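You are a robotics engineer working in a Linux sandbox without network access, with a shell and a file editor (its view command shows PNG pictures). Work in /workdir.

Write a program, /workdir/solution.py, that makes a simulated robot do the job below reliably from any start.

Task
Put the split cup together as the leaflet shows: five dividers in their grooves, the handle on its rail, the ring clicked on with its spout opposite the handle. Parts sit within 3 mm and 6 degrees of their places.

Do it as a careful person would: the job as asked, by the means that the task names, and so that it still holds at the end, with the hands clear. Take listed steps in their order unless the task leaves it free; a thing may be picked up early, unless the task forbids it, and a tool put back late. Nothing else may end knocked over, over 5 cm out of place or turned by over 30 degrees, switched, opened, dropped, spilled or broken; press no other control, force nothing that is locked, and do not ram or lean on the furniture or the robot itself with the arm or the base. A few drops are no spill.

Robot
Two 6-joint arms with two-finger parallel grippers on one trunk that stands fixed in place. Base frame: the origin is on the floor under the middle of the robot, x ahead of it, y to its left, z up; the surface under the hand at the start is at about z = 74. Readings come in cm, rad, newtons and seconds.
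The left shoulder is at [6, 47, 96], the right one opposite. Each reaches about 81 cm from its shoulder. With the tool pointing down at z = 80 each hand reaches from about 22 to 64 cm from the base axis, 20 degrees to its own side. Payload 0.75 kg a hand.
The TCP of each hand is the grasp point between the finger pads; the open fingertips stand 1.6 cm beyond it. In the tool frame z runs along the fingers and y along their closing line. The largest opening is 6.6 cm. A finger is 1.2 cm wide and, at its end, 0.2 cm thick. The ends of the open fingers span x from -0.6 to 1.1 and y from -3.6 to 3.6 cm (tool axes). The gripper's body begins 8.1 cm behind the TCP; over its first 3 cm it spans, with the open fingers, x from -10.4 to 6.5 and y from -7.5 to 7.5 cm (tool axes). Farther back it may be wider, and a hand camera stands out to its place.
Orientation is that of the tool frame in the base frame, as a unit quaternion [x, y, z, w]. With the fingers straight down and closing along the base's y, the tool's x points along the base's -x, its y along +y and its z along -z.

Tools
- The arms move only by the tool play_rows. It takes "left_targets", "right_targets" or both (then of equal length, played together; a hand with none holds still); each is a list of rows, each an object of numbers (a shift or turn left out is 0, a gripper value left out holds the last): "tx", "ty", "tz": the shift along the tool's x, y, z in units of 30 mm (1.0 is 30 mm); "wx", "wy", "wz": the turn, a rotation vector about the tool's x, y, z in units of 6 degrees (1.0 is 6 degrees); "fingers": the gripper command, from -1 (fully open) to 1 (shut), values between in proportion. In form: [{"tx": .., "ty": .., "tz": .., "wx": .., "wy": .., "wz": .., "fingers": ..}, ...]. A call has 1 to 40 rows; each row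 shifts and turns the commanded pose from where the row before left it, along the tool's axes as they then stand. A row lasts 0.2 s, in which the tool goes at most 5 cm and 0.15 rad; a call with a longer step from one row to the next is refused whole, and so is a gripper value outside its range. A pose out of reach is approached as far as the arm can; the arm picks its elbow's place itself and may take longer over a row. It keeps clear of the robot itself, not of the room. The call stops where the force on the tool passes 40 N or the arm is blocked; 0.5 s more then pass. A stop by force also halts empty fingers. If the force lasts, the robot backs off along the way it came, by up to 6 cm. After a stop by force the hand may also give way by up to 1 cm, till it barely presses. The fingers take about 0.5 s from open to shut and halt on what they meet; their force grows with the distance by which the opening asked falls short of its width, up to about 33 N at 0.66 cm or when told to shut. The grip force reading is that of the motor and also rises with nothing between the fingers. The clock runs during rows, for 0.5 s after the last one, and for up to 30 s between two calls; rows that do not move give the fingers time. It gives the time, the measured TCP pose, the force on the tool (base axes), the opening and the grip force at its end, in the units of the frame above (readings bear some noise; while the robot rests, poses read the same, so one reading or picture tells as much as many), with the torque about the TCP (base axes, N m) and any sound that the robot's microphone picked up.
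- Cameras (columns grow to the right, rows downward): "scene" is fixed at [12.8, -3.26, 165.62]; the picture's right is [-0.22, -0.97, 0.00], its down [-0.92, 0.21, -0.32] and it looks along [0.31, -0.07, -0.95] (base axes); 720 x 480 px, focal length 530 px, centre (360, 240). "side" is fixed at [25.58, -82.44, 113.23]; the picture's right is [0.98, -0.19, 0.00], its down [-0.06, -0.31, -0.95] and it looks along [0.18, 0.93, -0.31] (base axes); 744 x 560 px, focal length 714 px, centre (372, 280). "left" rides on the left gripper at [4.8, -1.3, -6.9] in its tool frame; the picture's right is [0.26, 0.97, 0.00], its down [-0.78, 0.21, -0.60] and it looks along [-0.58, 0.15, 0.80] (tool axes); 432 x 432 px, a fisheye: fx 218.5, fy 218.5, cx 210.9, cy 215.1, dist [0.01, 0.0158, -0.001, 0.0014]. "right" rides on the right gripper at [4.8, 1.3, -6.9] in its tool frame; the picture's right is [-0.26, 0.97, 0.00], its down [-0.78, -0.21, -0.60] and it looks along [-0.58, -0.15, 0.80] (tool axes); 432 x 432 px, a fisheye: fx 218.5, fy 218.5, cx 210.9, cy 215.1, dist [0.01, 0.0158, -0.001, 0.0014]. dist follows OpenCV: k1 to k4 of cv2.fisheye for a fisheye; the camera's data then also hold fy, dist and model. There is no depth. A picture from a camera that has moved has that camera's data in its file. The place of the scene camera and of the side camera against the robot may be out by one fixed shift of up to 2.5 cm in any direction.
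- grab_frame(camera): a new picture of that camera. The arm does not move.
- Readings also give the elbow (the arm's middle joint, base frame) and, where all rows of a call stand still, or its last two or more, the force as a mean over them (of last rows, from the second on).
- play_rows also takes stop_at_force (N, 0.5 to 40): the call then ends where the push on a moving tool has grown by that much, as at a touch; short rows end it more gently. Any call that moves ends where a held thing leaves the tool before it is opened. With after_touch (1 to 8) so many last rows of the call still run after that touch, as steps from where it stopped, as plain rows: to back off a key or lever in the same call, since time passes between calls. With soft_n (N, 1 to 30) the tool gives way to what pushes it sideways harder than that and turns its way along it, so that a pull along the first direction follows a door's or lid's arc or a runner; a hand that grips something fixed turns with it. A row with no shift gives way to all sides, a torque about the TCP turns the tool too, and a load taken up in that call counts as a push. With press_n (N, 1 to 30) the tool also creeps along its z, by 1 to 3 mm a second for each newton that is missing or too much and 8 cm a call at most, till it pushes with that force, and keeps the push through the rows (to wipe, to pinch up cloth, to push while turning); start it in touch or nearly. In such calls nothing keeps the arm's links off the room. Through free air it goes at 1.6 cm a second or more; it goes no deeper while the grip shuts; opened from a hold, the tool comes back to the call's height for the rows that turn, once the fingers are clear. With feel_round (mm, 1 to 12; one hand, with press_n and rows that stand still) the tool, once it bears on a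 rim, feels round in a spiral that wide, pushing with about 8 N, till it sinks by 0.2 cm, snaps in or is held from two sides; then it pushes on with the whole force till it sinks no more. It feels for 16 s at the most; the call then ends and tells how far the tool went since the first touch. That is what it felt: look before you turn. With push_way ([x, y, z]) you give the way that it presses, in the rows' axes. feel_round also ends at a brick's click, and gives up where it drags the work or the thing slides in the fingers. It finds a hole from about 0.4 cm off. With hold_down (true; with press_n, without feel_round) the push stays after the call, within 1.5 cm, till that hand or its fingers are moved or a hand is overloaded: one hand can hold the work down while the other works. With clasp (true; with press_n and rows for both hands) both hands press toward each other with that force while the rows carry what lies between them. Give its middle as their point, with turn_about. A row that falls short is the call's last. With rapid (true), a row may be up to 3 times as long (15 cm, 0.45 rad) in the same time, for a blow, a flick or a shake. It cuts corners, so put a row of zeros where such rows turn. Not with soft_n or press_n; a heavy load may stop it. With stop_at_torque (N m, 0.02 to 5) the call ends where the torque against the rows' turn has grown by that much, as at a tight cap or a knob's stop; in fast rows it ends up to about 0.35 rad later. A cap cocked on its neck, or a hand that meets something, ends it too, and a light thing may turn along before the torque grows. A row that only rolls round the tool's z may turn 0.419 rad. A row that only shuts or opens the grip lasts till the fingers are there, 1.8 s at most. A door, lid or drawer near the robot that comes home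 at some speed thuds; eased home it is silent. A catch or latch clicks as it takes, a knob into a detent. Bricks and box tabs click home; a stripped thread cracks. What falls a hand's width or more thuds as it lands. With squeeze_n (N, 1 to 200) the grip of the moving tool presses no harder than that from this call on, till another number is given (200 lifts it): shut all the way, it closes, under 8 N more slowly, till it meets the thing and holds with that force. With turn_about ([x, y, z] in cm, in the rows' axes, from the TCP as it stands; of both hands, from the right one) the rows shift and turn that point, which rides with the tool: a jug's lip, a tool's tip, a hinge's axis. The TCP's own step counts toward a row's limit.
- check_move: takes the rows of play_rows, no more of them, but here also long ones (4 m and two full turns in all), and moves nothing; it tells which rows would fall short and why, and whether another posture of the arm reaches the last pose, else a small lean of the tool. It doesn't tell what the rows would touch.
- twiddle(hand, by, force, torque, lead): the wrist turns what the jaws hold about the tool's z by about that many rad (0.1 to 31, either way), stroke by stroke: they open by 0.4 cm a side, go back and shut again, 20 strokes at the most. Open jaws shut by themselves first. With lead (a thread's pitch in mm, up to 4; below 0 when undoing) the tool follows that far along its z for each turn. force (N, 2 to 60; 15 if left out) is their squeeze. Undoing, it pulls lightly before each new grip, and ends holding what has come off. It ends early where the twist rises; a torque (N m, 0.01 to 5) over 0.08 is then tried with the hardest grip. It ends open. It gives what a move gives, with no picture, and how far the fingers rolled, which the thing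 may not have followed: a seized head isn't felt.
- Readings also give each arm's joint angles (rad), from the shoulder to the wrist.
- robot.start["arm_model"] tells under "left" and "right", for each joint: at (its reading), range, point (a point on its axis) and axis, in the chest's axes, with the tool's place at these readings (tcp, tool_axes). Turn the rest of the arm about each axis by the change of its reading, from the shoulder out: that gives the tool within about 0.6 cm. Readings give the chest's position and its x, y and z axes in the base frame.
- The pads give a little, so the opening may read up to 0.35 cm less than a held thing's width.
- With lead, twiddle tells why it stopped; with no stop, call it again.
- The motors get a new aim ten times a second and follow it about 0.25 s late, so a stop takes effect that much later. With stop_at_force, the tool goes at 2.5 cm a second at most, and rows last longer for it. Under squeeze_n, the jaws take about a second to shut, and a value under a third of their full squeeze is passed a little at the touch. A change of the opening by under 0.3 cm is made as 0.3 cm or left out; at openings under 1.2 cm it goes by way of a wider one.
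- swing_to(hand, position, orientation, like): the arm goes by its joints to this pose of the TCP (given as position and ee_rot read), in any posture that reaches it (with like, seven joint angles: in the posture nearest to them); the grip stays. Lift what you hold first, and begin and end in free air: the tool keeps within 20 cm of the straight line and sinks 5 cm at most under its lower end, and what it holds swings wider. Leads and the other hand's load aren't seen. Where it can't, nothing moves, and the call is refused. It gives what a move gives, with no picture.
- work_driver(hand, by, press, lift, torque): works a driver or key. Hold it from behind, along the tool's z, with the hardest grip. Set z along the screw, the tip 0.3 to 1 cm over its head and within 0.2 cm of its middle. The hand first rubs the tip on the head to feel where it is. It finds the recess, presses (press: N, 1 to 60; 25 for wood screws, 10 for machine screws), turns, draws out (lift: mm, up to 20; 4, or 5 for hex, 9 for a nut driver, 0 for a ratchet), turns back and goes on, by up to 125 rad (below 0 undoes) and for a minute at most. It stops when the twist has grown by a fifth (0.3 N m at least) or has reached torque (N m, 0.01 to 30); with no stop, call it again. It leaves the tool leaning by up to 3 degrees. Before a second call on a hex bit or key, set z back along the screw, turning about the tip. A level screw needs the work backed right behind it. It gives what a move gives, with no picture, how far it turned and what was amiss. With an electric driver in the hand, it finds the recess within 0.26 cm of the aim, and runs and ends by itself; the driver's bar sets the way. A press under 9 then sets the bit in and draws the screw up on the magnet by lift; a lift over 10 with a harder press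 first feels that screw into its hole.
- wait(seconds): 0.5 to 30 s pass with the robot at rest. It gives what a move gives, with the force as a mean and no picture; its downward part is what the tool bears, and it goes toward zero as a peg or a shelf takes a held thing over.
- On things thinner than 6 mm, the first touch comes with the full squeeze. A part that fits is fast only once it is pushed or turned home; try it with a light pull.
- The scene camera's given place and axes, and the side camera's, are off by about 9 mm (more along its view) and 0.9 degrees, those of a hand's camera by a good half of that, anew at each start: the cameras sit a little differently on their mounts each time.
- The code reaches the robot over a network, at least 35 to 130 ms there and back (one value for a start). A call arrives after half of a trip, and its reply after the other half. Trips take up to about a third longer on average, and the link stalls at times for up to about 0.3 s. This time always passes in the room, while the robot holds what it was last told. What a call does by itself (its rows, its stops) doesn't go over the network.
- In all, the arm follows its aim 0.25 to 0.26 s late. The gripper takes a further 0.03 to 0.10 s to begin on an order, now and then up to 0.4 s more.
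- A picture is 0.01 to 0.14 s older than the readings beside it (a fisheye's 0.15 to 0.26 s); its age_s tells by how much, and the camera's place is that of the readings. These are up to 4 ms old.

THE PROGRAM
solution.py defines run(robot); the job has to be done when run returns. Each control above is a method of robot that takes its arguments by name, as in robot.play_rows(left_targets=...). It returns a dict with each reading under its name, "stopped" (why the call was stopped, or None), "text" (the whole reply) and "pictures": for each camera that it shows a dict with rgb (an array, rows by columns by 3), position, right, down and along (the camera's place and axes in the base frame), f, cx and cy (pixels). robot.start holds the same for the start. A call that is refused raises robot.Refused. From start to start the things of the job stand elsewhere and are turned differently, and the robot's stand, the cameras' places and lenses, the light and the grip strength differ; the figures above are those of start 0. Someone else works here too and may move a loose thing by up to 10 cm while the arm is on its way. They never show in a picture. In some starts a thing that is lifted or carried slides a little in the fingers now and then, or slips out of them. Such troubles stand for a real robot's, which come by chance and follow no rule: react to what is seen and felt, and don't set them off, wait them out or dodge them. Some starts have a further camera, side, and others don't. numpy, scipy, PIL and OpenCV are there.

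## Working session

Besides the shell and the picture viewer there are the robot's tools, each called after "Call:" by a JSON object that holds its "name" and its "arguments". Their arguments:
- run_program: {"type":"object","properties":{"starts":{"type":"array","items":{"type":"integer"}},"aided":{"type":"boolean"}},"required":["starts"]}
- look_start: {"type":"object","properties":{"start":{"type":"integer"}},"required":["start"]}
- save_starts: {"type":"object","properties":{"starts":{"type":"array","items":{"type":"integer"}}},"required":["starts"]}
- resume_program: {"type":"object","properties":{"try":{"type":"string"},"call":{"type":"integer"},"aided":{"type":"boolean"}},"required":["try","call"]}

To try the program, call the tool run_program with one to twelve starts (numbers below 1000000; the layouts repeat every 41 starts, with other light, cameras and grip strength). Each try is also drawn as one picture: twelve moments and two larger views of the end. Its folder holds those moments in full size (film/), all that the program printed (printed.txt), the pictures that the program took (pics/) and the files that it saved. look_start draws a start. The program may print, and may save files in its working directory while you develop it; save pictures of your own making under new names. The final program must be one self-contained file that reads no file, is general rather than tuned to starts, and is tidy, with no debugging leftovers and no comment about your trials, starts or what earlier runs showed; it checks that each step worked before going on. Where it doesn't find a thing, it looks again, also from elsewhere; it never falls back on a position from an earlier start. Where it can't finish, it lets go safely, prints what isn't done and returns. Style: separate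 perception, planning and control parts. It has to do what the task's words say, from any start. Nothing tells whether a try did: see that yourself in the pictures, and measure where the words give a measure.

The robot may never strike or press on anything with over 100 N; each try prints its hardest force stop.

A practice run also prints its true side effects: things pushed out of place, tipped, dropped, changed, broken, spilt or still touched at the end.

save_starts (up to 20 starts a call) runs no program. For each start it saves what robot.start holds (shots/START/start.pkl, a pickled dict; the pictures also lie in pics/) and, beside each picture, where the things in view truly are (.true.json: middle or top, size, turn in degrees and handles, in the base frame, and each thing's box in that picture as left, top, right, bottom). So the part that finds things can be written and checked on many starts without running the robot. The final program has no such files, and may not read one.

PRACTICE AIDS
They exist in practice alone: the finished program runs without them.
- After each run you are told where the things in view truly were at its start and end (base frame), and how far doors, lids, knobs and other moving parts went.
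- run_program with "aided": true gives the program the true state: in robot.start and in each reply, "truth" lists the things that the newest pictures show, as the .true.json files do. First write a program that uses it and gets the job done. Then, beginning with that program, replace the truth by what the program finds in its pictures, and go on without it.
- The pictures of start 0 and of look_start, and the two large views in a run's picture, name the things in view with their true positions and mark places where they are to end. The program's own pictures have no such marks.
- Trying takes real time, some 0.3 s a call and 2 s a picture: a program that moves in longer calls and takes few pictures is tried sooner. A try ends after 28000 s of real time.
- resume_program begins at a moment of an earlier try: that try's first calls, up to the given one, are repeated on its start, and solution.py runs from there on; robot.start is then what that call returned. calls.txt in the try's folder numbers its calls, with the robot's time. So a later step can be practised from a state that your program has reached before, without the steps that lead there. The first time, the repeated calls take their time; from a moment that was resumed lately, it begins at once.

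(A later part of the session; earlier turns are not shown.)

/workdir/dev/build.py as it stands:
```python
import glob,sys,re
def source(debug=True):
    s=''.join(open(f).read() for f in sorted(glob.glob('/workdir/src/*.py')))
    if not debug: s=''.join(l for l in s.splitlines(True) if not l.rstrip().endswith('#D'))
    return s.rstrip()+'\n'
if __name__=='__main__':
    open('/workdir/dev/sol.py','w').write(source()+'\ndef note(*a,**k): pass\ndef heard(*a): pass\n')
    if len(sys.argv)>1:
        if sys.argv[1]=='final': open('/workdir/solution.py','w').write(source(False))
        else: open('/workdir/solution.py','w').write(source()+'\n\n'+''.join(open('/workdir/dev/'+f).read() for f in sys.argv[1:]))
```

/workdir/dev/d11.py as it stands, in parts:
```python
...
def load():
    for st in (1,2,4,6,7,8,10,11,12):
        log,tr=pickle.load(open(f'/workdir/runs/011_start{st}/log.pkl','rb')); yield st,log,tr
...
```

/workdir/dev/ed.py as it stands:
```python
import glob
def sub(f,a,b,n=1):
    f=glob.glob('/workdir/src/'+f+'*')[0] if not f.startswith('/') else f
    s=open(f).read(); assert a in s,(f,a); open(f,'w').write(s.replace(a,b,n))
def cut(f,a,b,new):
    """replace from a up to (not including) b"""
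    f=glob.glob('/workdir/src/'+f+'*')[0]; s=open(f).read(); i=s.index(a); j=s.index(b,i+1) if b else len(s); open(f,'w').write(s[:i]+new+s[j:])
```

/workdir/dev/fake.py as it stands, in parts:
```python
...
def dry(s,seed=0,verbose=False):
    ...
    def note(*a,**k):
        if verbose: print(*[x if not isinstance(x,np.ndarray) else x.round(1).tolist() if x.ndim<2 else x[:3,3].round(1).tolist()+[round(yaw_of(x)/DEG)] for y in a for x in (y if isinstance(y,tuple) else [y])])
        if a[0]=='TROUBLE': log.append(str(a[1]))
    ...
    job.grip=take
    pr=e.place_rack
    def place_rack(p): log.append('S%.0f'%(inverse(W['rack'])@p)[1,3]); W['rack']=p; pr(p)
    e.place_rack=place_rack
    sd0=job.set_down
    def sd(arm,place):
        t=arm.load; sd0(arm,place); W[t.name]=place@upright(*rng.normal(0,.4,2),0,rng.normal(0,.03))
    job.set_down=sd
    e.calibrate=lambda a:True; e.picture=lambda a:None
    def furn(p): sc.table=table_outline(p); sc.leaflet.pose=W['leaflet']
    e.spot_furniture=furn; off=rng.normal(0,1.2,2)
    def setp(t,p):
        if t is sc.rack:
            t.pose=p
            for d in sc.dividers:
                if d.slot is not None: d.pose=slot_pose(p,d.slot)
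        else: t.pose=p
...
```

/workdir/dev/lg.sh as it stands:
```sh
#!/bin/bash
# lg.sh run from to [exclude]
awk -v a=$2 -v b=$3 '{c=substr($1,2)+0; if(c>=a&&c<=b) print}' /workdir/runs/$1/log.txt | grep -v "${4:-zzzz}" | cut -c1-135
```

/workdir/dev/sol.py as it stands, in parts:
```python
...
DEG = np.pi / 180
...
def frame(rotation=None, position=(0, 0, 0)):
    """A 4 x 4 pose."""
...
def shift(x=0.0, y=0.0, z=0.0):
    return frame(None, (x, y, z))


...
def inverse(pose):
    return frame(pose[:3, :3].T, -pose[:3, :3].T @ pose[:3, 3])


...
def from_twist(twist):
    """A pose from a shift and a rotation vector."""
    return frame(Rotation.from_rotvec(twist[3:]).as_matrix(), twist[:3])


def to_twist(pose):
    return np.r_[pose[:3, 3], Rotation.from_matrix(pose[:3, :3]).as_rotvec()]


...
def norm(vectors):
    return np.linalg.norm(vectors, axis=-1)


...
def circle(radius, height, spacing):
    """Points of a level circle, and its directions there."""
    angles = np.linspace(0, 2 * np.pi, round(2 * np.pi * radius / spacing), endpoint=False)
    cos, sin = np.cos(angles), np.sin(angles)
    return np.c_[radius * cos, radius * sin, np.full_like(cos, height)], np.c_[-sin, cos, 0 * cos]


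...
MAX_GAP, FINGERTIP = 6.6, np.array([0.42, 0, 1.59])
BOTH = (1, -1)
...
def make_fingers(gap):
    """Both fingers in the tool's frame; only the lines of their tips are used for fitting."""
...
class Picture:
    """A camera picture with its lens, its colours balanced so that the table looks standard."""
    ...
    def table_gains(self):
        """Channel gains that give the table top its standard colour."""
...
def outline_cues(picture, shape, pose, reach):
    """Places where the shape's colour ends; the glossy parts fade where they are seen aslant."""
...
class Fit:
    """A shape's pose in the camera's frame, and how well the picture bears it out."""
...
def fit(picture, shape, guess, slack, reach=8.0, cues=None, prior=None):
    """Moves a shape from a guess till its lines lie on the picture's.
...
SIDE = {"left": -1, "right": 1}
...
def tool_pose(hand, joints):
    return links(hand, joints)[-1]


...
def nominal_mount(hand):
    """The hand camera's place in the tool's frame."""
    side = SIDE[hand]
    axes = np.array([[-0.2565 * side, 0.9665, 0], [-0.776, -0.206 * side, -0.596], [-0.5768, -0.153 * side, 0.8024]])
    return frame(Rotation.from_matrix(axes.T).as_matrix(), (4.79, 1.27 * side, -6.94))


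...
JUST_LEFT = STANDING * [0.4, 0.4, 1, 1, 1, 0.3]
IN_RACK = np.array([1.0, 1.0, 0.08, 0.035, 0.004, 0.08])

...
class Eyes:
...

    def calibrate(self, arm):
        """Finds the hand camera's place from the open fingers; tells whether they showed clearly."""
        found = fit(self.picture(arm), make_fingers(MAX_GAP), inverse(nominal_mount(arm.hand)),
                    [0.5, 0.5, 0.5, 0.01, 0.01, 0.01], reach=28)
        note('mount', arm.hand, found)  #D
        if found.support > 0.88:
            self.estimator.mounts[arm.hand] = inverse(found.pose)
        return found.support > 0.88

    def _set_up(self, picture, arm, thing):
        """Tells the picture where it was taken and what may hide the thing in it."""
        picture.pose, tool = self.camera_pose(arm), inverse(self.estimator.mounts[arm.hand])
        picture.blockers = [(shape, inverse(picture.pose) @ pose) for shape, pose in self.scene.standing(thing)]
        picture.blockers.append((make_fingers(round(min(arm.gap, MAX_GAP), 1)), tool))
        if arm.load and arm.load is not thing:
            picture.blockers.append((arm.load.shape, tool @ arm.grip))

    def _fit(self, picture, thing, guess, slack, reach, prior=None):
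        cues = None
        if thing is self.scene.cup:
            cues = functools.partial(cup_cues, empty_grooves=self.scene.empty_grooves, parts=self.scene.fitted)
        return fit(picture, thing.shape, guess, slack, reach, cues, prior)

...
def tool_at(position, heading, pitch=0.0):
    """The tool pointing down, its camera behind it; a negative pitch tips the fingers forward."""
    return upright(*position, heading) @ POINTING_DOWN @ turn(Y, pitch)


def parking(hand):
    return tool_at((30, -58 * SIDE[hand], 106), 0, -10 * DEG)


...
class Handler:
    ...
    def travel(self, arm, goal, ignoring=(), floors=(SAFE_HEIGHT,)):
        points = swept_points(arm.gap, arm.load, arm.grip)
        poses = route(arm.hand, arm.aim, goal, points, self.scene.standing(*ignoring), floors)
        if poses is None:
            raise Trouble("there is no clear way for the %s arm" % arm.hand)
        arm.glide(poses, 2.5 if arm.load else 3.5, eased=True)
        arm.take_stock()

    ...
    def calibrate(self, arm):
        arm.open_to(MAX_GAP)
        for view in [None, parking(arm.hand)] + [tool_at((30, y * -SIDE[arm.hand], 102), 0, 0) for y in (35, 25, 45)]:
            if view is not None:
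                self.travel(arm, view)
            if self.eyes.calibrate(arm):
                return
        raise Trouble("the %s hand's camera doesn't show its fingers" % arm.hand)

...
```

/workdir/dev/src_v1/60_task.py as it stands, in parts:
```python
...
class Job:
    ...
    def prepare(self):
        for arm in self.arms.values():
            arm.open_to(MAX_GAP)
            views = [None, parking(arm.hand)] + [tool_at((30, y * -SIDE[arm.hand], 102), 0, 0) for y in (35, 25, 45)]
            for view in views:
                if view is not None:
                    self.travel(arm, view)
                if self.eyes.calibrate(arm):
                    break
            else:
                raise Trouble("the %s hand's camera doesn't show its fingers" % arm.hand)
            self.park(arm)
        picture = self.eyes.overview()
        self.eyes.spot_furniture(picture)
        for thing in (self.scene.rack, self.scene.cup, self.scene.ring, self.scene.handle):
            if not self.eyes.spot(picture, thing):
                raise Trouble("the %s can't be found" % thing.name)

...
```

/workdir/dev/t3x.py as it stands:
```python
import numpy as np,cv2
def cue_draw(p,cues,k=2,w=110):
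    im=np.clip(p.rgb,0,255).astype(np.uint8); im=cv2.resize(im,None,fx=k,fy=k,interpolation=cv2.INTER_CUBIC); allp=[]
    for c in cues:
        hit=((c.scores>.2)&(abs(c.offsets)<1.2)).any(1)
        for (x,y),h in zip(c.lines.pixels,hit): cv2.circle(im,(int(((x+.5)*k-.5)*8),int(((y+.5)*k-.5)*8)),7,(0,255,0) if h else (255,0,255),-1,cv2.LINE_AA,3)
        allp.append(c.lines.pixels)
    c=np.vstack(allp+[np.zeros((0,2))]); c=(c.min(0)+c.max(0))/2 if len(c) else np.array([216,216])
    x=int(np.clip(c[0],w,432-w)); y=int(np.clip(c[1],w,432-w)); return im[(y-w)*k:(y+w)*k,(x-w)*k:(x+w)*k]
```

Call:
{"name": "run_program", "arguments": {"starts": [307843,430971,857387,363673,502206,948093,896476,732612,59480,646066,355062,892377], "aided": true}}

```text
start 307843: the program ran to its end; ended at 675 s after 382 calls; force stops 0; side effects: none; picture: runs/031_start307843/film.png
truly, at the start (base frame, cm): split cup middle [45.7, -7.6, 78.2], turned -117.0 degrees; blue divider middle [29.3, 15.3, 78.5], turned -113.0 degrees; yellow divider middle [37.2, 11.9, 78.5], turned -113.0 degrees; yellow divider middle [21.7, 18.5, 78.5], turned -113.0 degrees; red divider middle [25.4, 17.0, 78.5], turned -113.0 degrees; red divider middle [33.1, 13.7, 78.5], turned -113.0 degrees; cup handle middle [27.1, -32.5, 76.9], turned 143.0 degrees; spout ring middle [26.1, -15.6, 75.3], turned 94.0 degrees; divider rack middle [29.4, 15.3, 75.1], turned -113.0 degrees; split cup leaflet middle [71.4, -8.9, 87.3], turned -89.0 degrees
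truly, at the end (base frame, cm): split cup middle [39.5, -5.3, 78.2], turned -51.0 degrees; blue divider middle [39.0, -4.7, 78.4], turned -51.0 degrees; yellow divider middle [40.3, -3.7, 78.4], turned -51.0 degrees; yellow divider middle [37.7, -5.9, 78.4], turned -51.0 degrees; red divider middle [36.4, -6.8, 78.4], turned -51.0 degrees; red divider middle [41.7, -2.8, 78.4], turned -51.0 degrees; cup handle middle [43.9, -10.8, 78.1], turned -51.0 degrees; spout ring middle [38.5, -4.0, 83.1], turned -52.0 degrees; red painting middle [27.6, 50.0, 74.8], turned -96.0 degrees; purple painting middle [40.6, 50.0, 74.8], turned -82.0 degrees; hub disc middle [45.6, -78.5, 74.7], turned -90.0 degrees; spindle knob middle [52.6, -72.5, 74.9], turned -90.0 degrees
The split cup is put together.
calls 382 t 674.9 cpu 82

start 430971: the program ran to its end; ended at 540 s after 286 calls; force stops 0; side effects: none; picture: runs/031_start430971/film.png
truly, at the start (base frame, cm): split cup middle [45.6, -17.2, 78.2], turned -41.0 degrees; blue divider middle [31.5, 15.1, 78.5], turned -104.0 degrees; yellow divider middle [39.9, 13.0, 78.5], turned -104.0 degrees; yellow divider middle [23.6, 17.1, 78.5], turned -104.0 degrees; red divider middle [27.5, 16.1, 78.5], turned -104.0 degrees; red divider middle [35.6, 14.1, 78.5], turned -104.0 degrees; cup handle middle [28.2, -7.1, 76.9], turned 110.0 degrees; spout ring middle [33.6, -38.3, 75.3], turned 14.0 degrees; divider rack middle [31.6, 15.1, 75.1], turned -104.0 degrees; split cup leaflet middle [67.0, -17.6, 87.3], turned -95.0 degrees
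truly, at the end (base frame, cm): split cup middle [46.8, -18.1, 78.2], turned -43.0 degrees; blue divider middle [46.3, -17.6, 78.4], turned 137.0 degrees; yellow divider middle [47.4, -16.4, 78.4], turned 137.0 degrees; yellow divider middle [45.1, -19.0, 78.4], turned 137.0 degrees; red divider middle [48.6, -15.3, 78.4], turned 137.0 degrees; red divider middle [44.1, -20.2, 78.4], turned 137.0 degrees; cup handle middle [52.0, -22.9, 78.1], turned -43.0 degrees; spout ring middle [45.6, -17.0, 83.1], turned -43.0 degrees; red painting middle [27.6, 50.0, 74.8], turned -96.0 degrees; purple painting middle [40.6, 50.0, 74.8], turned -82.0 degrees; hub disc middle [45.6, -78.5, 74.7], turned -90.0 degrees; spindle knob middle [52.6, -72.5, 74.9], turned -90.0 degrees
The split cup is put together.
calls 286 t 540.1 cpu 97

start 857387: the program ran to its end; ended at 642 s after 367 calls; force stops 0; side effects: none; picture: runs/031_start857387/film.png
truly, at the start (base frame, cm): split cup middle [32.1, -7.3, 78.2], turned -99.0 degrees; blue divider middle [45.9, 13.3, 78.5], turned -118.0 degrees; yellow divider middle [53.5, 9.3, 78.5], turned -118.0 degrees; yellow divider middle [38.6, 17.1, 78.5], turned -118.0 degrees; red divider middle [42.2, 15.3, 78.5], turned -118.0 degrees; red divider middle [49.6, 11.4, 78.5], turned -118.0 degrees; cup handle middle [34.4, -31.8, 76.9], turned -25.0 degrees; spout ring middle [48.5, -13.7, 75.3], turned -3.0 degrees; divider rack middle [46.0, 13.3, 75.1], turned -118.0 degrees; split cup leaflet middle [73.0, -11.1, 87.3], turned -76.0 degrees
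truly, at the end (base frame, cm): split cup middle [30.6, -4.8, 78.2], turned -64.0 degrees; blue divider middle [30.3, -4.2, 78.4], turned -64.0 degrees; yellow divider middle [28.7, -4.9, 78.4], turned -64.0 degrees; yellow divider middle [31.8, -3.5, 78.4], turned -64.0 degrees; red divider middle [27.4, -5.8, 78.4], turned -64.0 degrees; red divider middle [33.3, -2.9, 78.4], turned -64.0 degrees; cup handle middle [33.7, -11.1, 78.1], turned -64.0 degrees; spout ring middle [29.9, -3.4, 83.1], turned -64.0 degrees; red painting middle [32.6, 50.0, 74.8], turned -96.0 degrees; purple painting middle [45.6, 50.0, 74.8], turned -82.0 degrees; hub disc middle [50.6, -78.5, 74.7], turned -90.0 degrees; spindle knob middle [57.6, -72.5, 74.9], turned -90.0 degrees
trouble: the cup's grooves can't be made out
The split cup is put together.
calls 367 t 641.5 cpu 89

start 363673: the program ran to its end; ended at 719 s after 404 calls; force stops 0; side effects: none; picture: runs/031_start363673/film.png
truly, at the start (base frame, cm): split cup middle [38.9, 3.4, 78.2], turned 37.0 degrees; blue divider middle [30.5, 24.9, 78.5], turned -63.0 degrees; yellow divider middle [38.2, 28.7, 78.5], turned -63.0 degrees; yellow divider middle [23.2, 21.2, 78.5], turned -63.0 degrees; red divider middle [26.7, 23.0, 78.5], turned -63.0 degrees; red divider middle [34.2, 26.7, 78.5], turned -63.0 degrees; cup handle middle [51.3, 15.4, 76.9], turned 139.0 degrees; spout ring middle [37.6, -14.8, 75.3], turned 163.0 degrees; split cup leaflet middle [67.9, 3.5, 87.3], turned -86.0 degrees; divider rack middle [30.6, 24.9, 75.1], turned -63.0 degrees; purple painting middle [40.6, 60.0, 74.8], turned -82.0 degrees; red painting middle [27.6, 60.0, 74.8], turned -96.0 degrees
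truly, at the end (base frame, cm): split cup middle [26.7, 3.5, 78.2], turned -114.0 degrees; blue divider middle [27.0, 4.2, 78.4], turned 66.0 degrees; yellow divider middle [28.6, 3.4, 78.4], turned 66.0 degrees; yellow divider middle [25.5, 4.8, 78.4], turned 66.0 degrees; red divider middle [30.1, 2.8, 78.4], turned 66.0 degrees; red divider middle [24.0, 5.5, 78.4], turned -114.0 degrees; cup handle middle [23.8, -2.9, 78.1], turned -114.0 degrees; spout ring middle [27.4, 4.9, 83.1], turned -114.0 degrees; red painting middle [27.6, 60.0, 74.8], turned -96.0 degrees; purple painting middle [40.6, 60.0, 74.8], turned -82.0 degrees; hub disc middle [45.6, -68.5, 74.7], turned -90.0 degrees; spindle knob middle [52.6, -62.5, 74.9], turned -90.0 degrees; divider rack middle [30.3, 24.8, 75.1], turned -63.0 degrees
trouble: the ring has to be taken another way
The split cup is put together.
calls 404 t 718.6 cpu 83

start 502206: the program ran to its end; ended at 754 s after 414 calls; force stops 0; side effects: none; picture: runs/031_start502206/film.png
truly, at the start (base frame, cm): split cup middle [39.4, -10.1, 78.2], turned -180.0 degrees; blue divider middle [42.3, 6.4, 78.5], turned -75.0 degrees; yellow divider middle [50.6, 8.6, 78.5], turned -75.0 degrees; yellow divider middle [34.4, 4.2, 78.5], turned -75.0 degrees; red divider middle [38.2, 5.3, 78.5], turned -75.0 degrees; red divider middle [46.3, 7.5, 78.5], turned -75.0 degrees; cup handle middle [60.1, 13.9, 76.9], turned -167.0 degrees; spout ring middle [58.6, -21.8, 75.3], turned -144.0 degrees; divider rack middle [42.4, 6.4, 75.1], turned -75.0 degrees
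truly, at the end (base frame, cm): split cup middle [44.9, -6.1, 78.2], turned 166.0 degrees; blue divider middle [45.6, -6.3, 78.4], turned -14.0 degrees; yellow divider middle [45.9, -4.6, 78.4], turned -14.0 degrees; yellow divider middle [45.1, -8.0, 78.4], turned -14.0 degrees; red divider middle [44.7, -9.5, 78.4], turned -14.0 degrees; red divider middle [46.3, -3.1, 78.4], turned -14.0 degrees; cup handle middle [38.0, -4.5, 78.1], turned 166.0 degrees; spout ring middle [46.4, -6.5, 83.1], turned 165.0 degrees; red painting middle [42.6, 55.0, 74.8], turned -96.0 degrees; purple painting middle [55.6, 55.0, 74.8], turned -82.0 degrees
The split cup is put together.
calls 414 t 754.2 cpu 88

start 948093: the program ran to its end; ended at 112 s after 92 calls; force stops 0; side effects: none; picture: runs/031_start948093/film.png
truly, at the start (base frame, cm): split cup middle [42.2, -9.1, 78.2], turned 43.0 degrees; blue divider middle [35.8, 7.2, 78.5], turned -75.0 degrees; yellow divider middle [44.1, 9.4, 78.5], turned -75.0 degrees; yellow divider middle [27.9, 5.0, 78.5], turned -75.0 degrees; red divider middle [31.8, 6.1, 78.5], turned -75.0 degrees; red divider middle [39.9, 8.3, 78.5], turned -75.0 degrees; cup handle middle [28.8, -29.3, 76.9], turned -133.0 degrees; spout ring middle [41.0, -35.6, 75.3], turned -116.0 degrees; divider rack middle [35.9, 7.2, 75.1], turned -75.0 degrees; split cup leaflet middle [67.1, -1.1, 87.3], turned -93.0 degrees; red painting middle [32.6, 45.0, 74.8], turned -96.0 degrees
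truly, at the end (base frame, cm): split cup middle [42.2, -9.1, 78.2], turned 43.0 degrees; blue divider middle [35.8, 7.2, 78.5], turned -75.0 degrees; yellow divider middle [44.1, 9.4, 78.5], turned -75.0 degrees; yellow divider middle [27.9, 5.0, 78.5], turned -75.0 degrees; red divider middle [31.8, 6.1, 78.5], turned -75.0 degrees; red divider middle [39.9, 8.3, 78.5], turned -75.0 degrees; cup handle middle [28.8, -29.3, 76.9], turned -133.0 degrees; spout ring middle [41.0, -35.6, 75.3], turned -116.0 degrees; red painting middle [32.6, 45.0, 74.8], turned -96.0 degrees; purple painting middle [45.6, 45.0, 74.8], turned -82.0 degrees; blue painting middle [32.6, 90.0, 74.8], turned -86.0 degrees
trouble: the left hand's camera doesn't show its fingers
trouble: the left hand's camera doesn't show its fingers
trouble: the left hand's camera doesn't show its fingers
trouble: the left hand's camera doesn't show its fingers
trouble: the left hand's camera doesn't show its fingers
trouble: the left hand's camera doesn't show its fingers
Stopped because the left hand's camera doesn't show its fingers.  Not fitted: blue divider, yellow divider, yellow divider, red divider, red divider, handle, ring.
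calls 92 t 111.7 cpu 6

start 896476: the program ran to its end; ended at 548 s after 328 calls; force stops 0; side effects: none; picture: runs/031_start896476/film.png
truly, at the start (base frame, cm): split cup middle [52.7, 5.8, 78.2], turned 110.0 degrees; blue divider middle [53.5, 26.9, 78.5], turned -98.0 degrees; yellow divider middle [62.1, 25.7, 78.5], turned -98.0 degrees; yellow divider middle [45.4, 27.9, 78.5], turned -98.0 degrees; red divider middle [49.4, 27.4, 78.5], turned -98.0 degrees; red divider middle [57.7, 26.3, 78.5], turned -98.0 degrees; cup handle middle [40.6, -10.1, 76.9], turned 20.0 degrees; spout ring middle [56.2, -17.3, 75.3], turned -127.0 degrees; divider rack middle [53.6, 26.9, 75.1], turned -98.0 degrees; red painting middle [42.6, 60.0, 74.8], turned -96.0 degrees
truly, at the end (base frame, cm): split cup middle [41.4, -29.3, 78.2], turned -14.0 degrees; blue divider middle [40.8, -29.2, 78.4], turned 166.0 degrees; yellow divider middle [40.3, -30.8, 78.4], turned 166.0 degrees; yellow divider middle [41.2, -27.5, 78.4], turned 166.0 degrees; red divider middle [39.9, -32.3, 78.4], turned 166.0 degrees; red divider middle [41.5, -26.0, 78.4], turned 167.0 degrees; cup handle middle [48.3, -31.0, 78.1], turned -14.0 degrees; spout ring middle [39.9, -29.0, 83.1], turned -14.0 degrees; red painting middle [42.6, 60.0, 74.8], turned -96.0 degrees; purple painting middle [55.6, 60.0, 74.8], turned -82.0 degrees
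The split cup is put together.
calls 328 t 547.5 cpu 83

start 732612: the program ran to its end; ended at 570 s after 331 calls; force stops 0; side effects: none; picture: runs/031_start732612/film.png
truly, at the start (base frame, cm): split cup middle [41.1, -3.9, 78.2], turned 132.0 degrees; blue divider middle [47.9, 15.0, 78.5], turned -122.0 degrees; yellow divider middle [55.2, 10.4, 78.5], turned -122.0 degrees; yellow divider middle [41.0, 19.4, 78.5], turned -122.0 degrees; red divider middle [44.4, 17.3, 78.5], turned -122.0 degrees; red divider middle [51.5, 12.8, 78.5], turned -122.0 degrees; cup handle middle [57.0, -7.2, 76.9], turned -75.0 degrees; spout ring middle [35.5, -23.8, 75.3], turned 89.0 degrees; divider rack middle [48.0, 15.0, 75.1], turned -122.0 degrees; split cup leaflet middle [72.5, -5.0, 87.3], turned -84.0 degrees
truly, at the end (base frame, cm): split cup middle [30.4, -5.2, 78.2], turned 114.0 degrees; blue divider middle [30.7, -5.7, 78.4], turned -66.0 degrees; yellow divider middle [32.2, -5.0, 78.4], turned -66.0 degrees; yellow divider middle [29.1, -6.4, 78.4], turned -66.0 degrees; red divider middle [33.6, -4.3, 78.4], turned -65.0 degrees; red divider middle [27.6, -7.1, 78.4], turned -66.0 degrees; cup handle middle [27.5, 1.2, 78.1], turned 114.0 degrees; spout ring middle [31.0, -6.6, 83.1], turned 115.0 degrees; red painting middle [32.6, 50.0, 74.8], turned -96.0 degrees; purple painting middle [45.6, 50.0, 74.8], turned -82.0 degrees; hub disc middle [50.6, -78.5, 74.7], turned -90.0 degrees; spindle knob middle [57.6, -72.5, 74.9], turned -90.0 degrees
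The split cup is put together.
calls 331 t 570.4 cpu 67

start 59480: the program ran to its end; ended at 724 s after 414 calls; force stops 0; side effects: none; picture: runs/031_start59480/film.png
truly, at the start (base frame, cm): split cup middle [53.6, -12.9, 78.2], turned 84.0 degrees; blue divider middle [49.4, 9.5, 78.5], turned -118.0 degrees; yellow divider middle [57.0, 5.5, 78.5], turned -118.0 degrees; yellow divider middle [42.2, 13.4, 78.5], turned -118.0 degrees; red divider middle [45.7, 11.5, 78.5], turned -118.0 degrees; red divider middle [53.1, 7.6, 78.5], turned -118.0 degrees; cup handle middle [37.3, -8.1, 76.9], turned -21.0 degrees; spout ring middle [47.7, -33.1, 75.3], turned 80.0 degrees; divider rack middle [49.5, 9.5, 75.1], turned -118.0 degrees; red painting middle [37.6, 45.0, 74.8], turned -96.0 degrees; purple painting middle [50.6, 45.0, 74.8], turned -82.0 degrees
truly, at the end (base frame, cm): split cup middle [36.8, -21.6, 78.2], turned 24.0 degrees; blue divider middle [36.3, -21.9, 78.4], turned -156.0 degrees; yellow divider middle [36.9, -23.4, 78.4], turned -156.0 degrees; yellow divider middle [35.5, -20.3, 78.4], turned -156.0 degrees; red divider middle [34.8, -18.9, 78.4], turned -156.0 degrees; red divider middle [37.7, -24.9, 78.4], turned -156.0 degrees; cup handle middle [43.2, -18.7, 78.1], turned 24.0 degrees; spout ring middle [35.4, -22.3, 83.1], turned 25.0 degrees; red painting middle [37.6, 45.0, 74.8], turned -96.0 degrees; purple painting middle [50.6, 45.0, 74.8], turned -82.0 degrees; blue painting middle [37.6, 90.0, 74.8], turned -86.0 degrees
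The split cup is put together.
calls 414 t 724.4 cpu 90

start 646066: the program ran to its end; ended at 568 s after 308 calls; force stops 0; side effects: none; picture: runs/031_start646066/film.png
truly, at the start (base frame, cm): split cup middle [39.7, -12.7, 78.2], turned -59.0 degrees; blue divider middle [35.0, 11.1, 78.5], turned -101.0 degrees; yellow divider middle [43.5, 9.5, 78.5], turned -101.0 degrees; yellow divider middle [27.0, 12.7, 78.5], turned -101.0 degrees; red divider middle [30.9, 11.9, 78.5], turned -101.0 degrees; red divider middle [39.1, 10.4, 78.5], turned -101.0 degrees; cup handle middle [45.9, 0.2, 76.9], turned -122.0 degrees; spout ring middle [28.1, -31.4, 75.3], turned 173.0 degrees; divider rack middle [35.1, 11.1, 75.1], turned -101.0 degrees; purple painting middle [40.6, 50.0, 74.8], turned -82.0 degrees; red painting middle [27.6, 50.0, 74.8], turned -96.0 degrees
truly, at the end (base frame, cm): split cup middle [39.4, -11.7, 78.2], turned -57.0 degrees; blue divider middle [39.0, -11.1, 78.4], turned -57.0 degrees; yellow divider middle [37.6, -12.1, 78.4], turned -57.0 degrees; yellow divider middle [40.4, -10.2, 78.4], turned -57.0 degrees; red divider middle [41.8, -9.4, 78.4], turned -57.0 degrees; red divider middle [36.3, -13.0, 78.4], turned -57.0 degrees; cup handle middle [43.3, -17.6, 78.1], turned -57.0 degrees; spout ring middle [38.5, -10.3, 83.1], turned -58.0 degrees; red painting middle [27.6, 50.0, 74.8], turned -96.0 degrees; purple painting middle [40.6, 50.0, 74.8], turned -82.0 degrees; hub disc middle [45.6, -78.5, 74.7], turned -90.0 degrees; spindle knob middle [52.6, -72.5, 74.9], turned -90.0 degrees
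The split cup is put together.
calls 308 t 568.1 cpu 69

start 355062: the program ran to its end; ended at 634 s after 353 calls; force stops 0; side effects: none; picture: runs/031_start355062/film.png
truly, at the start (base frame, cm): split cup middle [50.2, 5.1, 78.2], turned 23.0 degrees; blue divider middle [52.4, 20.3, 78.5], turned -92.0 degrees; yellow divider middle [61.0, 20.0, 78.5], turned -92.0 degrees; yellow divider middle [44.2, 20.7, 78.5], turned -92.0 degrees; red divider middle [48.2, 20.5, 78.5], turned -92.0 degrees; red divider middle [56.6, 20.2, 78.5], turned -92.0 degrees; cup handle middle [38.1, -1.6, 76.9], turned 159.0 degrees; spout ring middle [44.6, -15.7, 75.3], turned -67.0 degrees; divider rack middle [52.5, 20.3, 75.1], turned -92.0 degrees
truly, at the end (base frame, cm): split cup middle [33.1, -12.8, 78.2], turned -76.0 degrees; blue divider middle [32.9, -12.2, 78.4], turned -76.0 degrees; yellow divider middle [34.6, -11.8, 78.4], turned -76.0 degrees; yellow divider middle [31.3, -12.6, 78.4], turned -76.0 degrees; red divider middle [29.8, -13.0, 78.4], turned 104.0 degrees; red divider middle [36.1, -11.5, 78.4], turned -76.0 degrees; cup handle middle [34.8, -19.7, 78.1], turned -76.0 degrees; spout ring middle [32.7, -11.3, 83.1], turned -77.0 degrees; red painting middle [37.6, 60.0, 74.8], turned -96.0 degrees; purple painting middle [50.6, 60.0, 74.8], turned -82.0 degrees; hub disc middle [55.6, -68.5, 74.7], turned -90.0 degrees; spindle knob middle [62.6, -62.5, 74.9], turned -90.0 degrees
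The split cup is put together.
calls 353 t 634.1 cpu 80

start 892377: the program ran to its end; ended at 561 s after 310 calls; force stops 0; side effects: none; picture: runs/031_start892377/film.png
truly, at the start (base frame, cm): split cup middle [31.1, -8.3, 78.2], turned 175.0 degrees; blue divider middle [31.9, 20.0, 78.5], turned -74.0 degrees; yellow divider middle [40.2, 22.3, 78.5], turned -74.0 degrees; yellow divider middle [24.0, 17.7, 78.5], turned -74.0 degrees; red divider middle [27.8, 18.8, 78.5], turned -74.0 degrees; red divider middle [35.9, 21.1, 78.5], turned -74.0 degrees; cup handle middle [35.8, 2.9, 76.9], turned 137.0 degrees; spout ring middle [45.4, -8.9, 75.3], turned 89.0 degrees; divider rack middle [32.0, 20.0, 75.1], turned -74.0 degrees; split cup leaflet middle [68.5, -14.9, 87.3], turned -82.0 degrees
truly, at the end (base frame, cm): split cup middle [27.8, -5.0, 78.2], turned 106.0 degrees; blue divider middle [28.0, -5.7, 78.4], turned -74.0 degrees; yellow divider middle [26.4, -6.1, 78.4], turned -74.0 degrees; yellow divider middle [29.6, -5.2, 78.4], turned -74.0 degrees; red divider middle [31.2, -4.7, 78.4], turned -74.0 degrees; red divider middle [24.8, -6.5, 78.4], turned -74.0 degrees; cup handle middle [25.9, 1.8, 78.1], turned 106.0 degrees; spout ring middle [28.3, -6.5, 83.1], turned 106.0 degrees; red painting middle [27.6, 55.0, 74.8], turned -96.0 degrees; purple painting middle [40.6, 55.0, 74.8], turned -82.0 degrees; hub disc middle [45.6, -73.5, 74.7], turned -90.0 degrees; spindle knob middle [52.6, -67.5, 74.9], turned -90.0 degrees
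The split cup is put together.
calls 310 t 561.3 cpu 70
```

```bash
cd /workdir/dev; head -8 ../runs/031_start948093/log.txt; ls ../runs/031_start948093/pics | head -12; cat > t.py <<'EOF'
import pickle,cv2,sol
from sol import *
from t3x import cue_draw
start,REC,C=pickle.load(open('../runs/031_start948093/rec.pkl','rb'))
ims=[]; g=None
for n,r in REC:
    if n!='grab_frame': continue
    (h,data),=r['pictures'].items()
    pose=tool_pose(h,np.delete(r[h+'_joint angles'],2))@nominal_mount(h) if h+'_joint angles' in r else None
    if pose is None: pose=frame(np.array([data['right'],data['down'],data['along']]).T,data['position'])
    if g is None: g=Picture(data,pose).table_gains()
    p=Picture(data,pose,g); F=make_fingers(MAX_GAP)
    f=fit(p,F,inverse(nominal_mount(h)),[0.5,0.5,0.5,0.01,0.01,0.01],reach=28)
    print(h,g,f.support,f.count,to_twist(inverse(nominal_mount(h))@inverse(f.pose)).round(3))
    im=cv2.resize(np.clip(p.rgb,0,255).astype(np.uint8),None,fx=1.5,fy=1.5); k=1.5
    for c in outline_cues(p,F,f.pose,2.):
        hit=((c.scores>.2)&(abs(c.offsets)<1.2)).any(1)
        for (x,y),hh in zip(c.lines.pixels,hit): cv2.circle(im,(int(((x+.5)*k-.5)*8),int(((y+.5)*k-.5)*8)),7,(0,255,0) if hh else (255,0,255),-1,cv2.LINE_AA,3)
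    ims.append(im)
    if len(ims)==4: break
cv2.imwrite('../view/a.png',np.vstack([np.hstack(ims[:2]),np.hstack(ims[2:])])[...,::-1])
EOF
python3 t.py; grep -h mount ../runs/0[23]*/log.txt | grep -v 948093 | awk '{print $3,$5}' | sort | uniq -c | awk '{printf "%s:%s(%s) ",$2,$3,$1}'
```

```text
c3 mount left [sup 0.64 n 108]
c6 mount left [sup 0.61 n 103]
c9 mount left [sup 0.63 n 106]
c12 mount left [sup 0.62 n 105]
c15 mount left [sup 0.63 n 106]
c15 TROUBLE the left hand's camera doesn't show its fingers
c17 mount left [sup 0.62 n 105]
c20 mount left [sup 0.61 n 103]
000_left.json
000_left.png
000_right.json
000_right.png
000_scene.json
000_scene.png
000_side.json
000_side.png
003_left.json
003_left.png
007_left.json
007_left.png
left [1.36120657 1.38491273 1.46859403] 0.6449704142011834 109 [ 0.187  0.008  0.686  0.009 -0.007  0.006]
left [1.36120657 1.38491273 1.46859403] 0.6094674556213018 103 [ 0.147 -0.029  0.777  0.009 -0.006  0.005]
left [1.36120657 1.38491273 1.46859403] 0.6272189349112426 106 [ 0.148 -0.015  0.748  0.01  -0.004  0.006]
left [1.36120657 1.38491273 1.46859403] 0.621301775147929 105 [ 0.145 -0.027  0.773  0.009 -0.005  0.005]
left:0.45(1) left:0.57(1) left:0.59(1) left:0.60(1) left:0.61(3) left:0.62(11) left:0.63(10) left:0.64(2) left:0.71(2) left:0.72(1) left:0.84(1) left:0.88(1) left:0.91(1) left:0.92(2) left:0.93(1) left:0.94(3) left:0.95(2) left:0.96(4) left:0.97(2) left:0.98(21) left:0.99(41) left:1.00(23) right:0.93(1) right:0.94(1) right:0.95(1) right:0.96(4) right:0.97(9) right:0.98(24) right:0.99(40) right:1.00(21) 
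```

View /workdir/view/a.png

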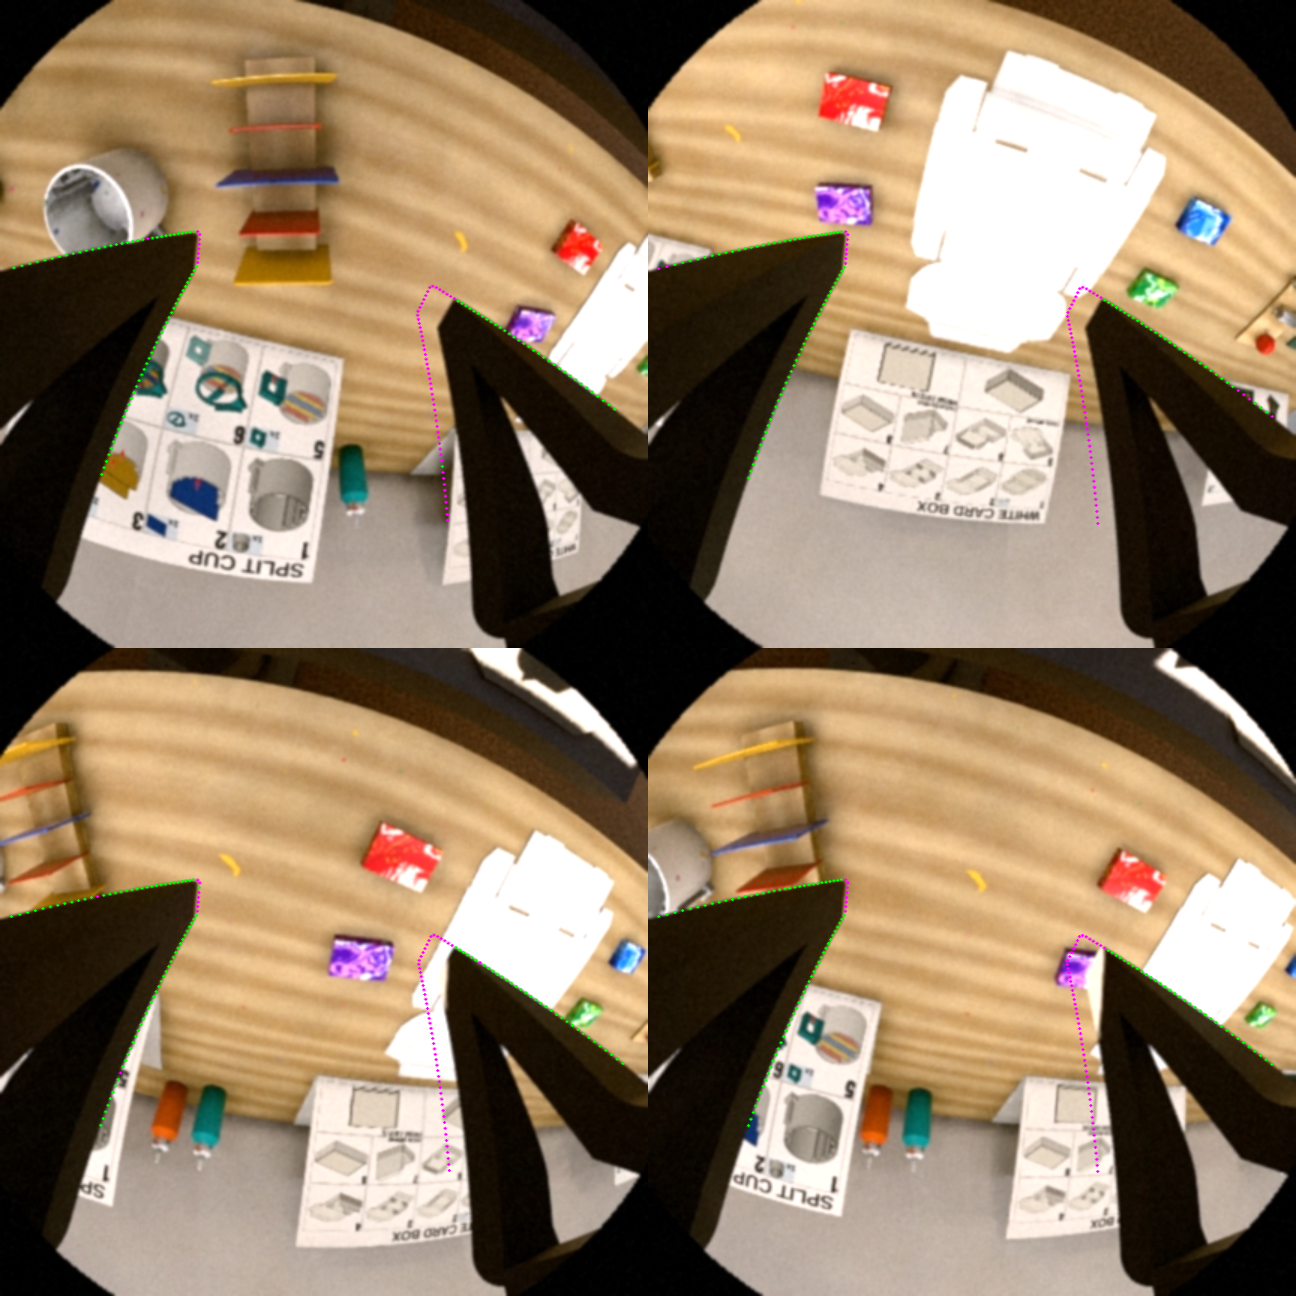

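```bash
cd /workdir/dev; grep -l "mount left .sup 0.[4-8]" ../runs/*/log.txt | tr '\n' ' '; cat > t.py <<'EOF'
import pickle,cv2,sol,glob,time
from sol import *
np.set_printoptions(precision=2,suppress=True,linewidth=170)
F=make_fingers(MAX_GAP); S=[0.5,0.5,0.5,0.01,0.01,0.01]
def pic(data,h):
    pose=frame(Rotation.from_matrix(np.array([data['right'],data['down'],data['along']]).T).as_matrix(),data['position'])
    return Picture(data,pose,Picture(data,pose).table_gains())
seen=set(); out=[]
for f in ['../runs/031_start948093/rec.pkl']+sorted(glob.glob('../runs/0[23]*/rec.pkl'))[::-1]:
    s=f.split('start')[1].split('/')[0]
    if s in seen: continue
    seen.add(s)
    try: st=pickle.load(open(f,'rb'))[0]
    except Exception: continue
    for h in SIDE:
        if h not in st['pictures']: continue
        p=pic(st['pictures'][h],h); nom=inverse(nominal_mount(h)); t=time.time()
        f0=fit(p,F,nom,S,reach=28)
        fs=[f0]
        if f0.support<.95: fs+=[fit(p,F,shift(*0.7*sgn*a)@nom,S,reach=28,prior=nom) for a in (X,Y,Z) for sgn in BOTH]
        b=max(fs,key=Fit.merit); tw=to_twist(nom@inverse(b.pose)); out.append(tw)
        if f0.support<.95: print(s,h,st[h+'_finger_gap'],[round(x.support,2) for x in fs],tw[:3],tw[3:]/DEG,'%.1fs'%(time.time()-t))
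out=np.array(out); print(len(out),out.mean(0),out.std(0),abs(out).max(0))
EOF
python3 t.py
```

```text
../runs/029_start13683/log.txt ../runs/029_start2063/log.txt ../runs/030_start13683/log.txt ../runs/031_start948093/log.txt 948093 left 6.59 [0.63, 0.99, 0.63, 0.63, 0.63, 0.63, 0.63] [-0.25 -0.39  1.66] [ 0.41  0.53 -0.53] 0.3s
59480 left 6.61 [0.91, 0.92, 0.91, 0.91, 0.91, 0.92, 0.91] [ 0.05  0.24 -0.98] [-0.08  0.42 -0.52] 0.2s
430971 left 6.59 [0.94, 0.56, 0.48, 0.38, 0.94, 0.55, 0.94] [0.05 0.15 1.66] [0.2  0.26 0.45] 0.2s
13683 left 6.59 [0.71, 0.71, 0.71, 0.71, 0.71, 0.71, 0.71] [-0.22 -0.12  0.09] [0.18 0.06 0.07] 0.2s
9131 left 6.6 [0.91, 0.92, 0.92, 0.92, 0.92, 0.91, 0.92] [ 0.18 -0.18  0.29] [-0.06  0.18  0.47] 0.2s
2063 left 6.6 [0.85, 0.85, 0.85, 0.85, 0.85, 0.85, 0.85] [0.05 0.36 0.18] [0.42 0.68 0.29] 0.2s
1678 left 6.6 [0.93, 0.93, 0.93, 0.93, 0.92, 0.93, 0.92] [ 0.01 -0.02  0.65] [0.29 0.33 0.37] 0.2s
999998 right 6.6 [0.93, 0.93, 0.93, 0.93, 0.93, 0.93, 0.93] [-0.7  -0.35  0.86] [ 0.26 -0.44 -0.09] 0.2s
0 right 6.6 [0.95, 0.95, 0.94, 0.95, 0.94, 0.95, 0.95] [ 0.55 -0.06  0.32] [-0.21  0.09 -0.25] 0.2s
36 left 6.6 [0.92, 0.92, 0.92, 0.93, 0.92, 0.92, 0.92] [-0.13  0.6  -0.54] [-0.44  0.36  0.27] 0.2s
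17 right 6.6 [0.94, 0.94, 0.46, 0.47, 0.94, 0.65, 0.94] [-0.65 -0.44  1.27] [ 0.32 -0.3   0.41] 0.2s
164 [ 0.02  0.01 -0.02  0.    0.    0.  ] [0.3  0.32 0.61 0.   0.   0.01] [0.97 0.86 1.66 0.02 0.01 0.01]
```

```bash
cd /workdir/dev; cat > t.py <<'EOF'
import pickle,cv2,sol,glob,time
from sol import *
np.set_printoptions(precision=2,suppress=True,linewidth=170)
F=make_fingers(MAX_GAP); S=[0.5,0.5,0.7,0.01,0.01,0.01]
def pic(data,h):
    pose=frame(Rotation.from_matrix(np.array([data['right'],data['down'],data['along']]).T).as_matrix(),data['position'])
    return Picture(data,pose,Picture(data,pose).table_gains())
rng=np.random.default_rng(0)
def multi(p,nom):
    offs=[(0,0,0)]+[(x,y,z) for z in (-1.4,0,1.4) for x,y in ((0,0),(.6,0),(-.6,0),(0,.6),(0,-.6))]
    return [fit(p,F,shift(*o)@nom,S,reach=28) for o in offs]
res=[]
for f in ['../runs/031_start948093/rec.pkl']+sorted(glob.glob('../runs/03[01]*/rec.pkl'))[::-1]:
    st=pickle.load(open(f,'rb'))[0]
    for h in SIDE:
        p=pic(st['pictures'][h],h); nom=inverse(nominal_mount(h))
        fs=multi(p,nom); b=max(fs,key=Fit.merit)
        if '948093' in f: print(h,[round(x.support,2) for x in fs])
        for k in range(2):
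            d=rng.normal(0,1,6)*[.3,.3,.6,.005,.005,.005]*2.0
            fs=multi(p,from_twist(d)@b.pose); c=max(fs,key=Fit.merit); e=to_twist(c.pose@inverse(b.pose))
            good=[norm(to_twist(x.pose@inverse(b.pose))[:3])<.2 for x in fs]
            res.append((good[0],sum(good),norm(e[:3]),norm(e[3:])/DEG))
            if norm(e[:3])>.1: print(f[8:25],h,d[:3],e[:3],e[3:]/DEG,c.support,b.support,sum(good))
res=np.array(res); print(len(res),res[:,0].mean(),np.percentile(res[:,1],[0,5,50]),np.percentile(res[:,2:],[50,90,100],axis=0))
EOF
time python3 t.py
```

```text
left [0.99, 0.99, 0.99, 0.99, 0.99, 0.99, 0.99, 0.99, 0.63, 0.99, 0.99, 0.42, 0.42, 0.41, 0.17, 0.42]
right [0.99, 0.99, 0.69, 0.99, 0.99, 0.22, 0.99, 0.99, 0.99, 0.99, 0.99, 0.99, 0.99, 0.99, 0.99, 0.98]
left [0.99, 0.99, 0.99, 0.99, 0.99, 0.99, 0.99, 0.99, 0.63, 0.99, 0.99, 0.42, 0.42, 0.41, 0.17, 0.42]
right [0.99, 0.99, 0.69, 0.99, 0.99, 0.22, 0.99, 0.99, 0.99, 0.99, 0.99, 0.99, 0.99, 0.99, 0.99, 0.98]
031_start59480/re left [ 0.37 -0.09 -1.77] [ 0.12  0.05 -0.03] [ 0.24 -0.65  0.01] 0.9186046511627907 0.9244186046511628 9
031_start502206/r left [ 0.65 -0.03 -0.34] [ 0.11  0.03 -0.01] [ 0.12 -0.6   0.01] 0.9766081871345029 0.9825581395348837 14
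031_start502206/r left [-0.28  0.35 -0.8 ] [ 0.1   0.   -0.02] [-0.08 -0.56 -0.01] 0.9767441860465116 0.9825581395348837 12
031_start430971/r right [-0.75 -0.71 -2.12] [ 0.13 -0.03 -0.02] [-0.31 -0.76 -0.02] 0.9593023255813954 0.976878612716763 2
031_start355062/r right [-0.13 -0.32 -3.52] [-0.17  0.26 -0.72] [ 0.08 -0.02 -0.77] 0.6363636363636364 0.9885057471264368 0
030_start307843/r right [-0.89  0.83  1.3 ] [-0.11  0.   -0.01] [-0.04  0.59  0.01] 0.9941176470588236 0.9940828402366864 8
030_start225756/r right [ 0.1   0.84 -0.47] [ 0.2  -0.04  0.04] [-0.18 -1.12 -0.12] 0.9644970414201184 0.9881656804733728 2
030_start13683/re left [ 0.21  0.25 -1.5 ] [-0.08 -0.09  0.24] [-0.08  0.07 -0.29] 0.7068965517241379 0.7109826589595376 0
030_start13683/re left [ 0.58 -0.22 -1.02] [ 0.52  0.49 -1.45] [-0.26 -0.83  1.5 ] 0.8048780487804879 0.7109826589595376 0
100 0.75 [0.   1.95 9.5 ] [[0.03 0.2 ]
 [0.09 0.51]
 [1.62 1.73]]
real	1m7.408s
user	1m6.521s
sys	0m0.922s
```

```bash
cd /workdir/dev; cat > e.py <<'EOF'
from ed import *
cut('35','    def calibrate(self, arm):','    def _set_up(','''    def calibrate(self, arm, support):
        """Finds the hand camera's place from the open fingers; tells whether they showed with this support."""
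        picture, fingers, nominal = self.picture(arm), make_fingers(MAX_GAP), inverse(nominal_mount(arm.hand))
        guesses = [shift(x, y, z) @ nominal for z in (0, -1.4, 1.4) for x, y in ((0, 0), (0.6, 0), (-0.6, 0), (0, 0.6), (0, -0.6))]
        best = max((fit(picture, fingers, guess, MOUNTING, 28) for guess in guesses), key=Fit.merit)
        found = fit(picture, fingers, best.pose, MOUNTING, 8, prior=nominal)
        note('mount', arm.hand, found, to_twist(nominal @ inverse(found.pose)))  #D
        if found.support > support:
            self.estimator.mounts[arm.hand] = inverse(found.pose)
        return found.support > support

''')
sub('35','''IN_RACK = ''','''MOUNTING = np.array([0.5, 0.5, 0.5, 0.01, 0.01, 0.01])       # doubt about a hand camera's place
IN_RACK = ''')
sub('35','''def _fit(self, picture, thing, guess, slack, reach, prior=None):''','''def _fit(self, picture, thing, guess, slack, reach):''')
sub('35','''slack, reach, cues, prior)''','''slack, reach, cues)''')
sub('60','''        for view in [None, parking(arm.hand)] + [tool_at((30, y * -SIDE[arm.hand], 102), 0, 0) for y in (35, 25, 45)]:
            if view is not None:
                self.travel(arm, view)
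            if self.eyes.calibrate(arm):''','''        views = [None, parking(arm.hand)] + [tool_at((30, y * -SIDE[arm.hand], 102), 0, 0) for y in (35, 25, 45)]
        for view, support in zip(views, (0.9, 0.88, 0.85, 0.8, 0.75)):
            if view is not None:
                self.travel(arm, view)
            if self.eyes.calibrate(arm, support):''')
EOF
python3 e.py; sed -i 's/e.calibrate=lambda a:True/e.calibrate=lambda *a:True/' fake.py; python3 build.py h_log.py; ./lg.sh 031_start857387 0 110 "TRUTH.*divider\|grip \|led \|hover" | tail -60
```

```text
c9 rack 0.66 0.65 (42.25 12.75 74.00 yaw -117.0 lean 0.0)
c9 spot ring [sup 0.97 n 256] (46.73 -12.83 74.01 yaw -2.0 lean 0.0)
c9 spot handle [sup 0.77 n 53] (32.06 -31.08 73.97 yaw -23.5 lean 0.1)
c12 locate ring [sup 0.96 n 353] #1
c15 locate handle [sup 0.97 n 100] #2
c19 rack 0.89 0.86 (45.75 13.75 74.00 yaw -114.0 lean 0.0)
c19 locate blue divider [sup 0.84 n 78] #3
c23 locate cup [sup 0.95 n 246] #4
c23 examine right 0.11 3.11 1.38
c23 cup plan (30.00 -2.00 74.00 yaw -60.0 lean 0.0) right 0.16 2.89 5.41
c27 locate cup [sup 0.91 n 151] #5
c27 approach cup right 6 0.26
c31 locate cup [sup 0.88 n 132] #6
c31 approach cup right 2.60 0.15
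c33 shut cup 0.24 0.05 <0.01 0.03 0.05 | 0.0 -0.2 0.1>
c36    TRUTH split cup (31.9, -7.8, 81.6, -104.0, 0, 77.3, 85.9)
c39    TRUTH split cup (29.8, -2.6, 81.6, -64.0, 0, 77.3, 85.9)
c40 set down 0.21 74.04
c44    TRUTH split cup (29.5, -2.3, 78.2, -65.0, 0, 74.0, 82.5)
c44 locate cup [sup 0.93 n 142] #9
c48 locate cup [sup 0.92 n 219] #10
c48 examine right -179.05 1.90 0.07
c51 locate cup [sup 0.92 n 217] #11
c51 examine right -25.99 3.55 0.42
c55 locate cup [sup 0.93 n 215] #12
c55 examine left -155.95 2.85 0.72
c59 locate cup [sup 0.92 n 215] #13
c59 examine right 0.77 3.38 0.32
c62 locate cup [sup 0.96 n 212] #14
c62 examine right 0.57 3.88 0.57
c65 locate cup [sup 0.92 n 219] #15
c65 examine right 0.46 3.88 0.28
c69 locate cup [sup 0.96 n 209] #16
c69 examine left 0.24 3.63 0.65
c72 locate cup [sup 0.98 n 225] #17
c72 examine left 0.29 3.56 0.83
c76 locate cup [sup 0.92 n 216] #18
c76 examine right 0.33 4.35 0.46
c76 TROUBLE the cup's grooves can't be made out
c79 locate cup [sup 0.92 n 216] #19
c79 examine right -153.58 1.96 0.06
c82 locate cup [sup 0.91 n 218] #20
c82 examine right 155.47 3.94 2.00
c85 locate cup [sup 0.95 n 212] #21
c85 examine right 1.31 4.67 1.87
c85 cup plan (30.00 -2.00 74.00 yaw -45.0 lean 0.0) left 0.02 2.84 2.99
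c88 locate cup [sup 0.93 n 223] #22
c88 examine right 153.57 2.21 0.08
c91 locate cup [sup 0.90 n 208] #23
c91 examine right -155.24 3.53 0.23
c94 locate cup [sup 0.95 n 212] #24
c94 examine right 0.56 4.17 1.16
c99 rack 0.89 0.88 (46.50 13.50 74.00 yaw -117.0 lean 0.0)
c99 locate blue divider [sup 0.77 n 75] #25
c99 approach blue divider left 6.48 0.60
c103 rack 0.86 0.86 (46.25 13.25 74.00 yaw -117.0 lean 0.0)
c103 locate blue divider [sup 0.76 n 81] #26
c103 approach blue divider left 2.60 0.14
c105 shut blue divider 0.11 -0.23 <-0.09 0.17 -0.12 | -0.6 -0.1 0.0>
c110 locate cup [sup 0.97 n 204] #28
```

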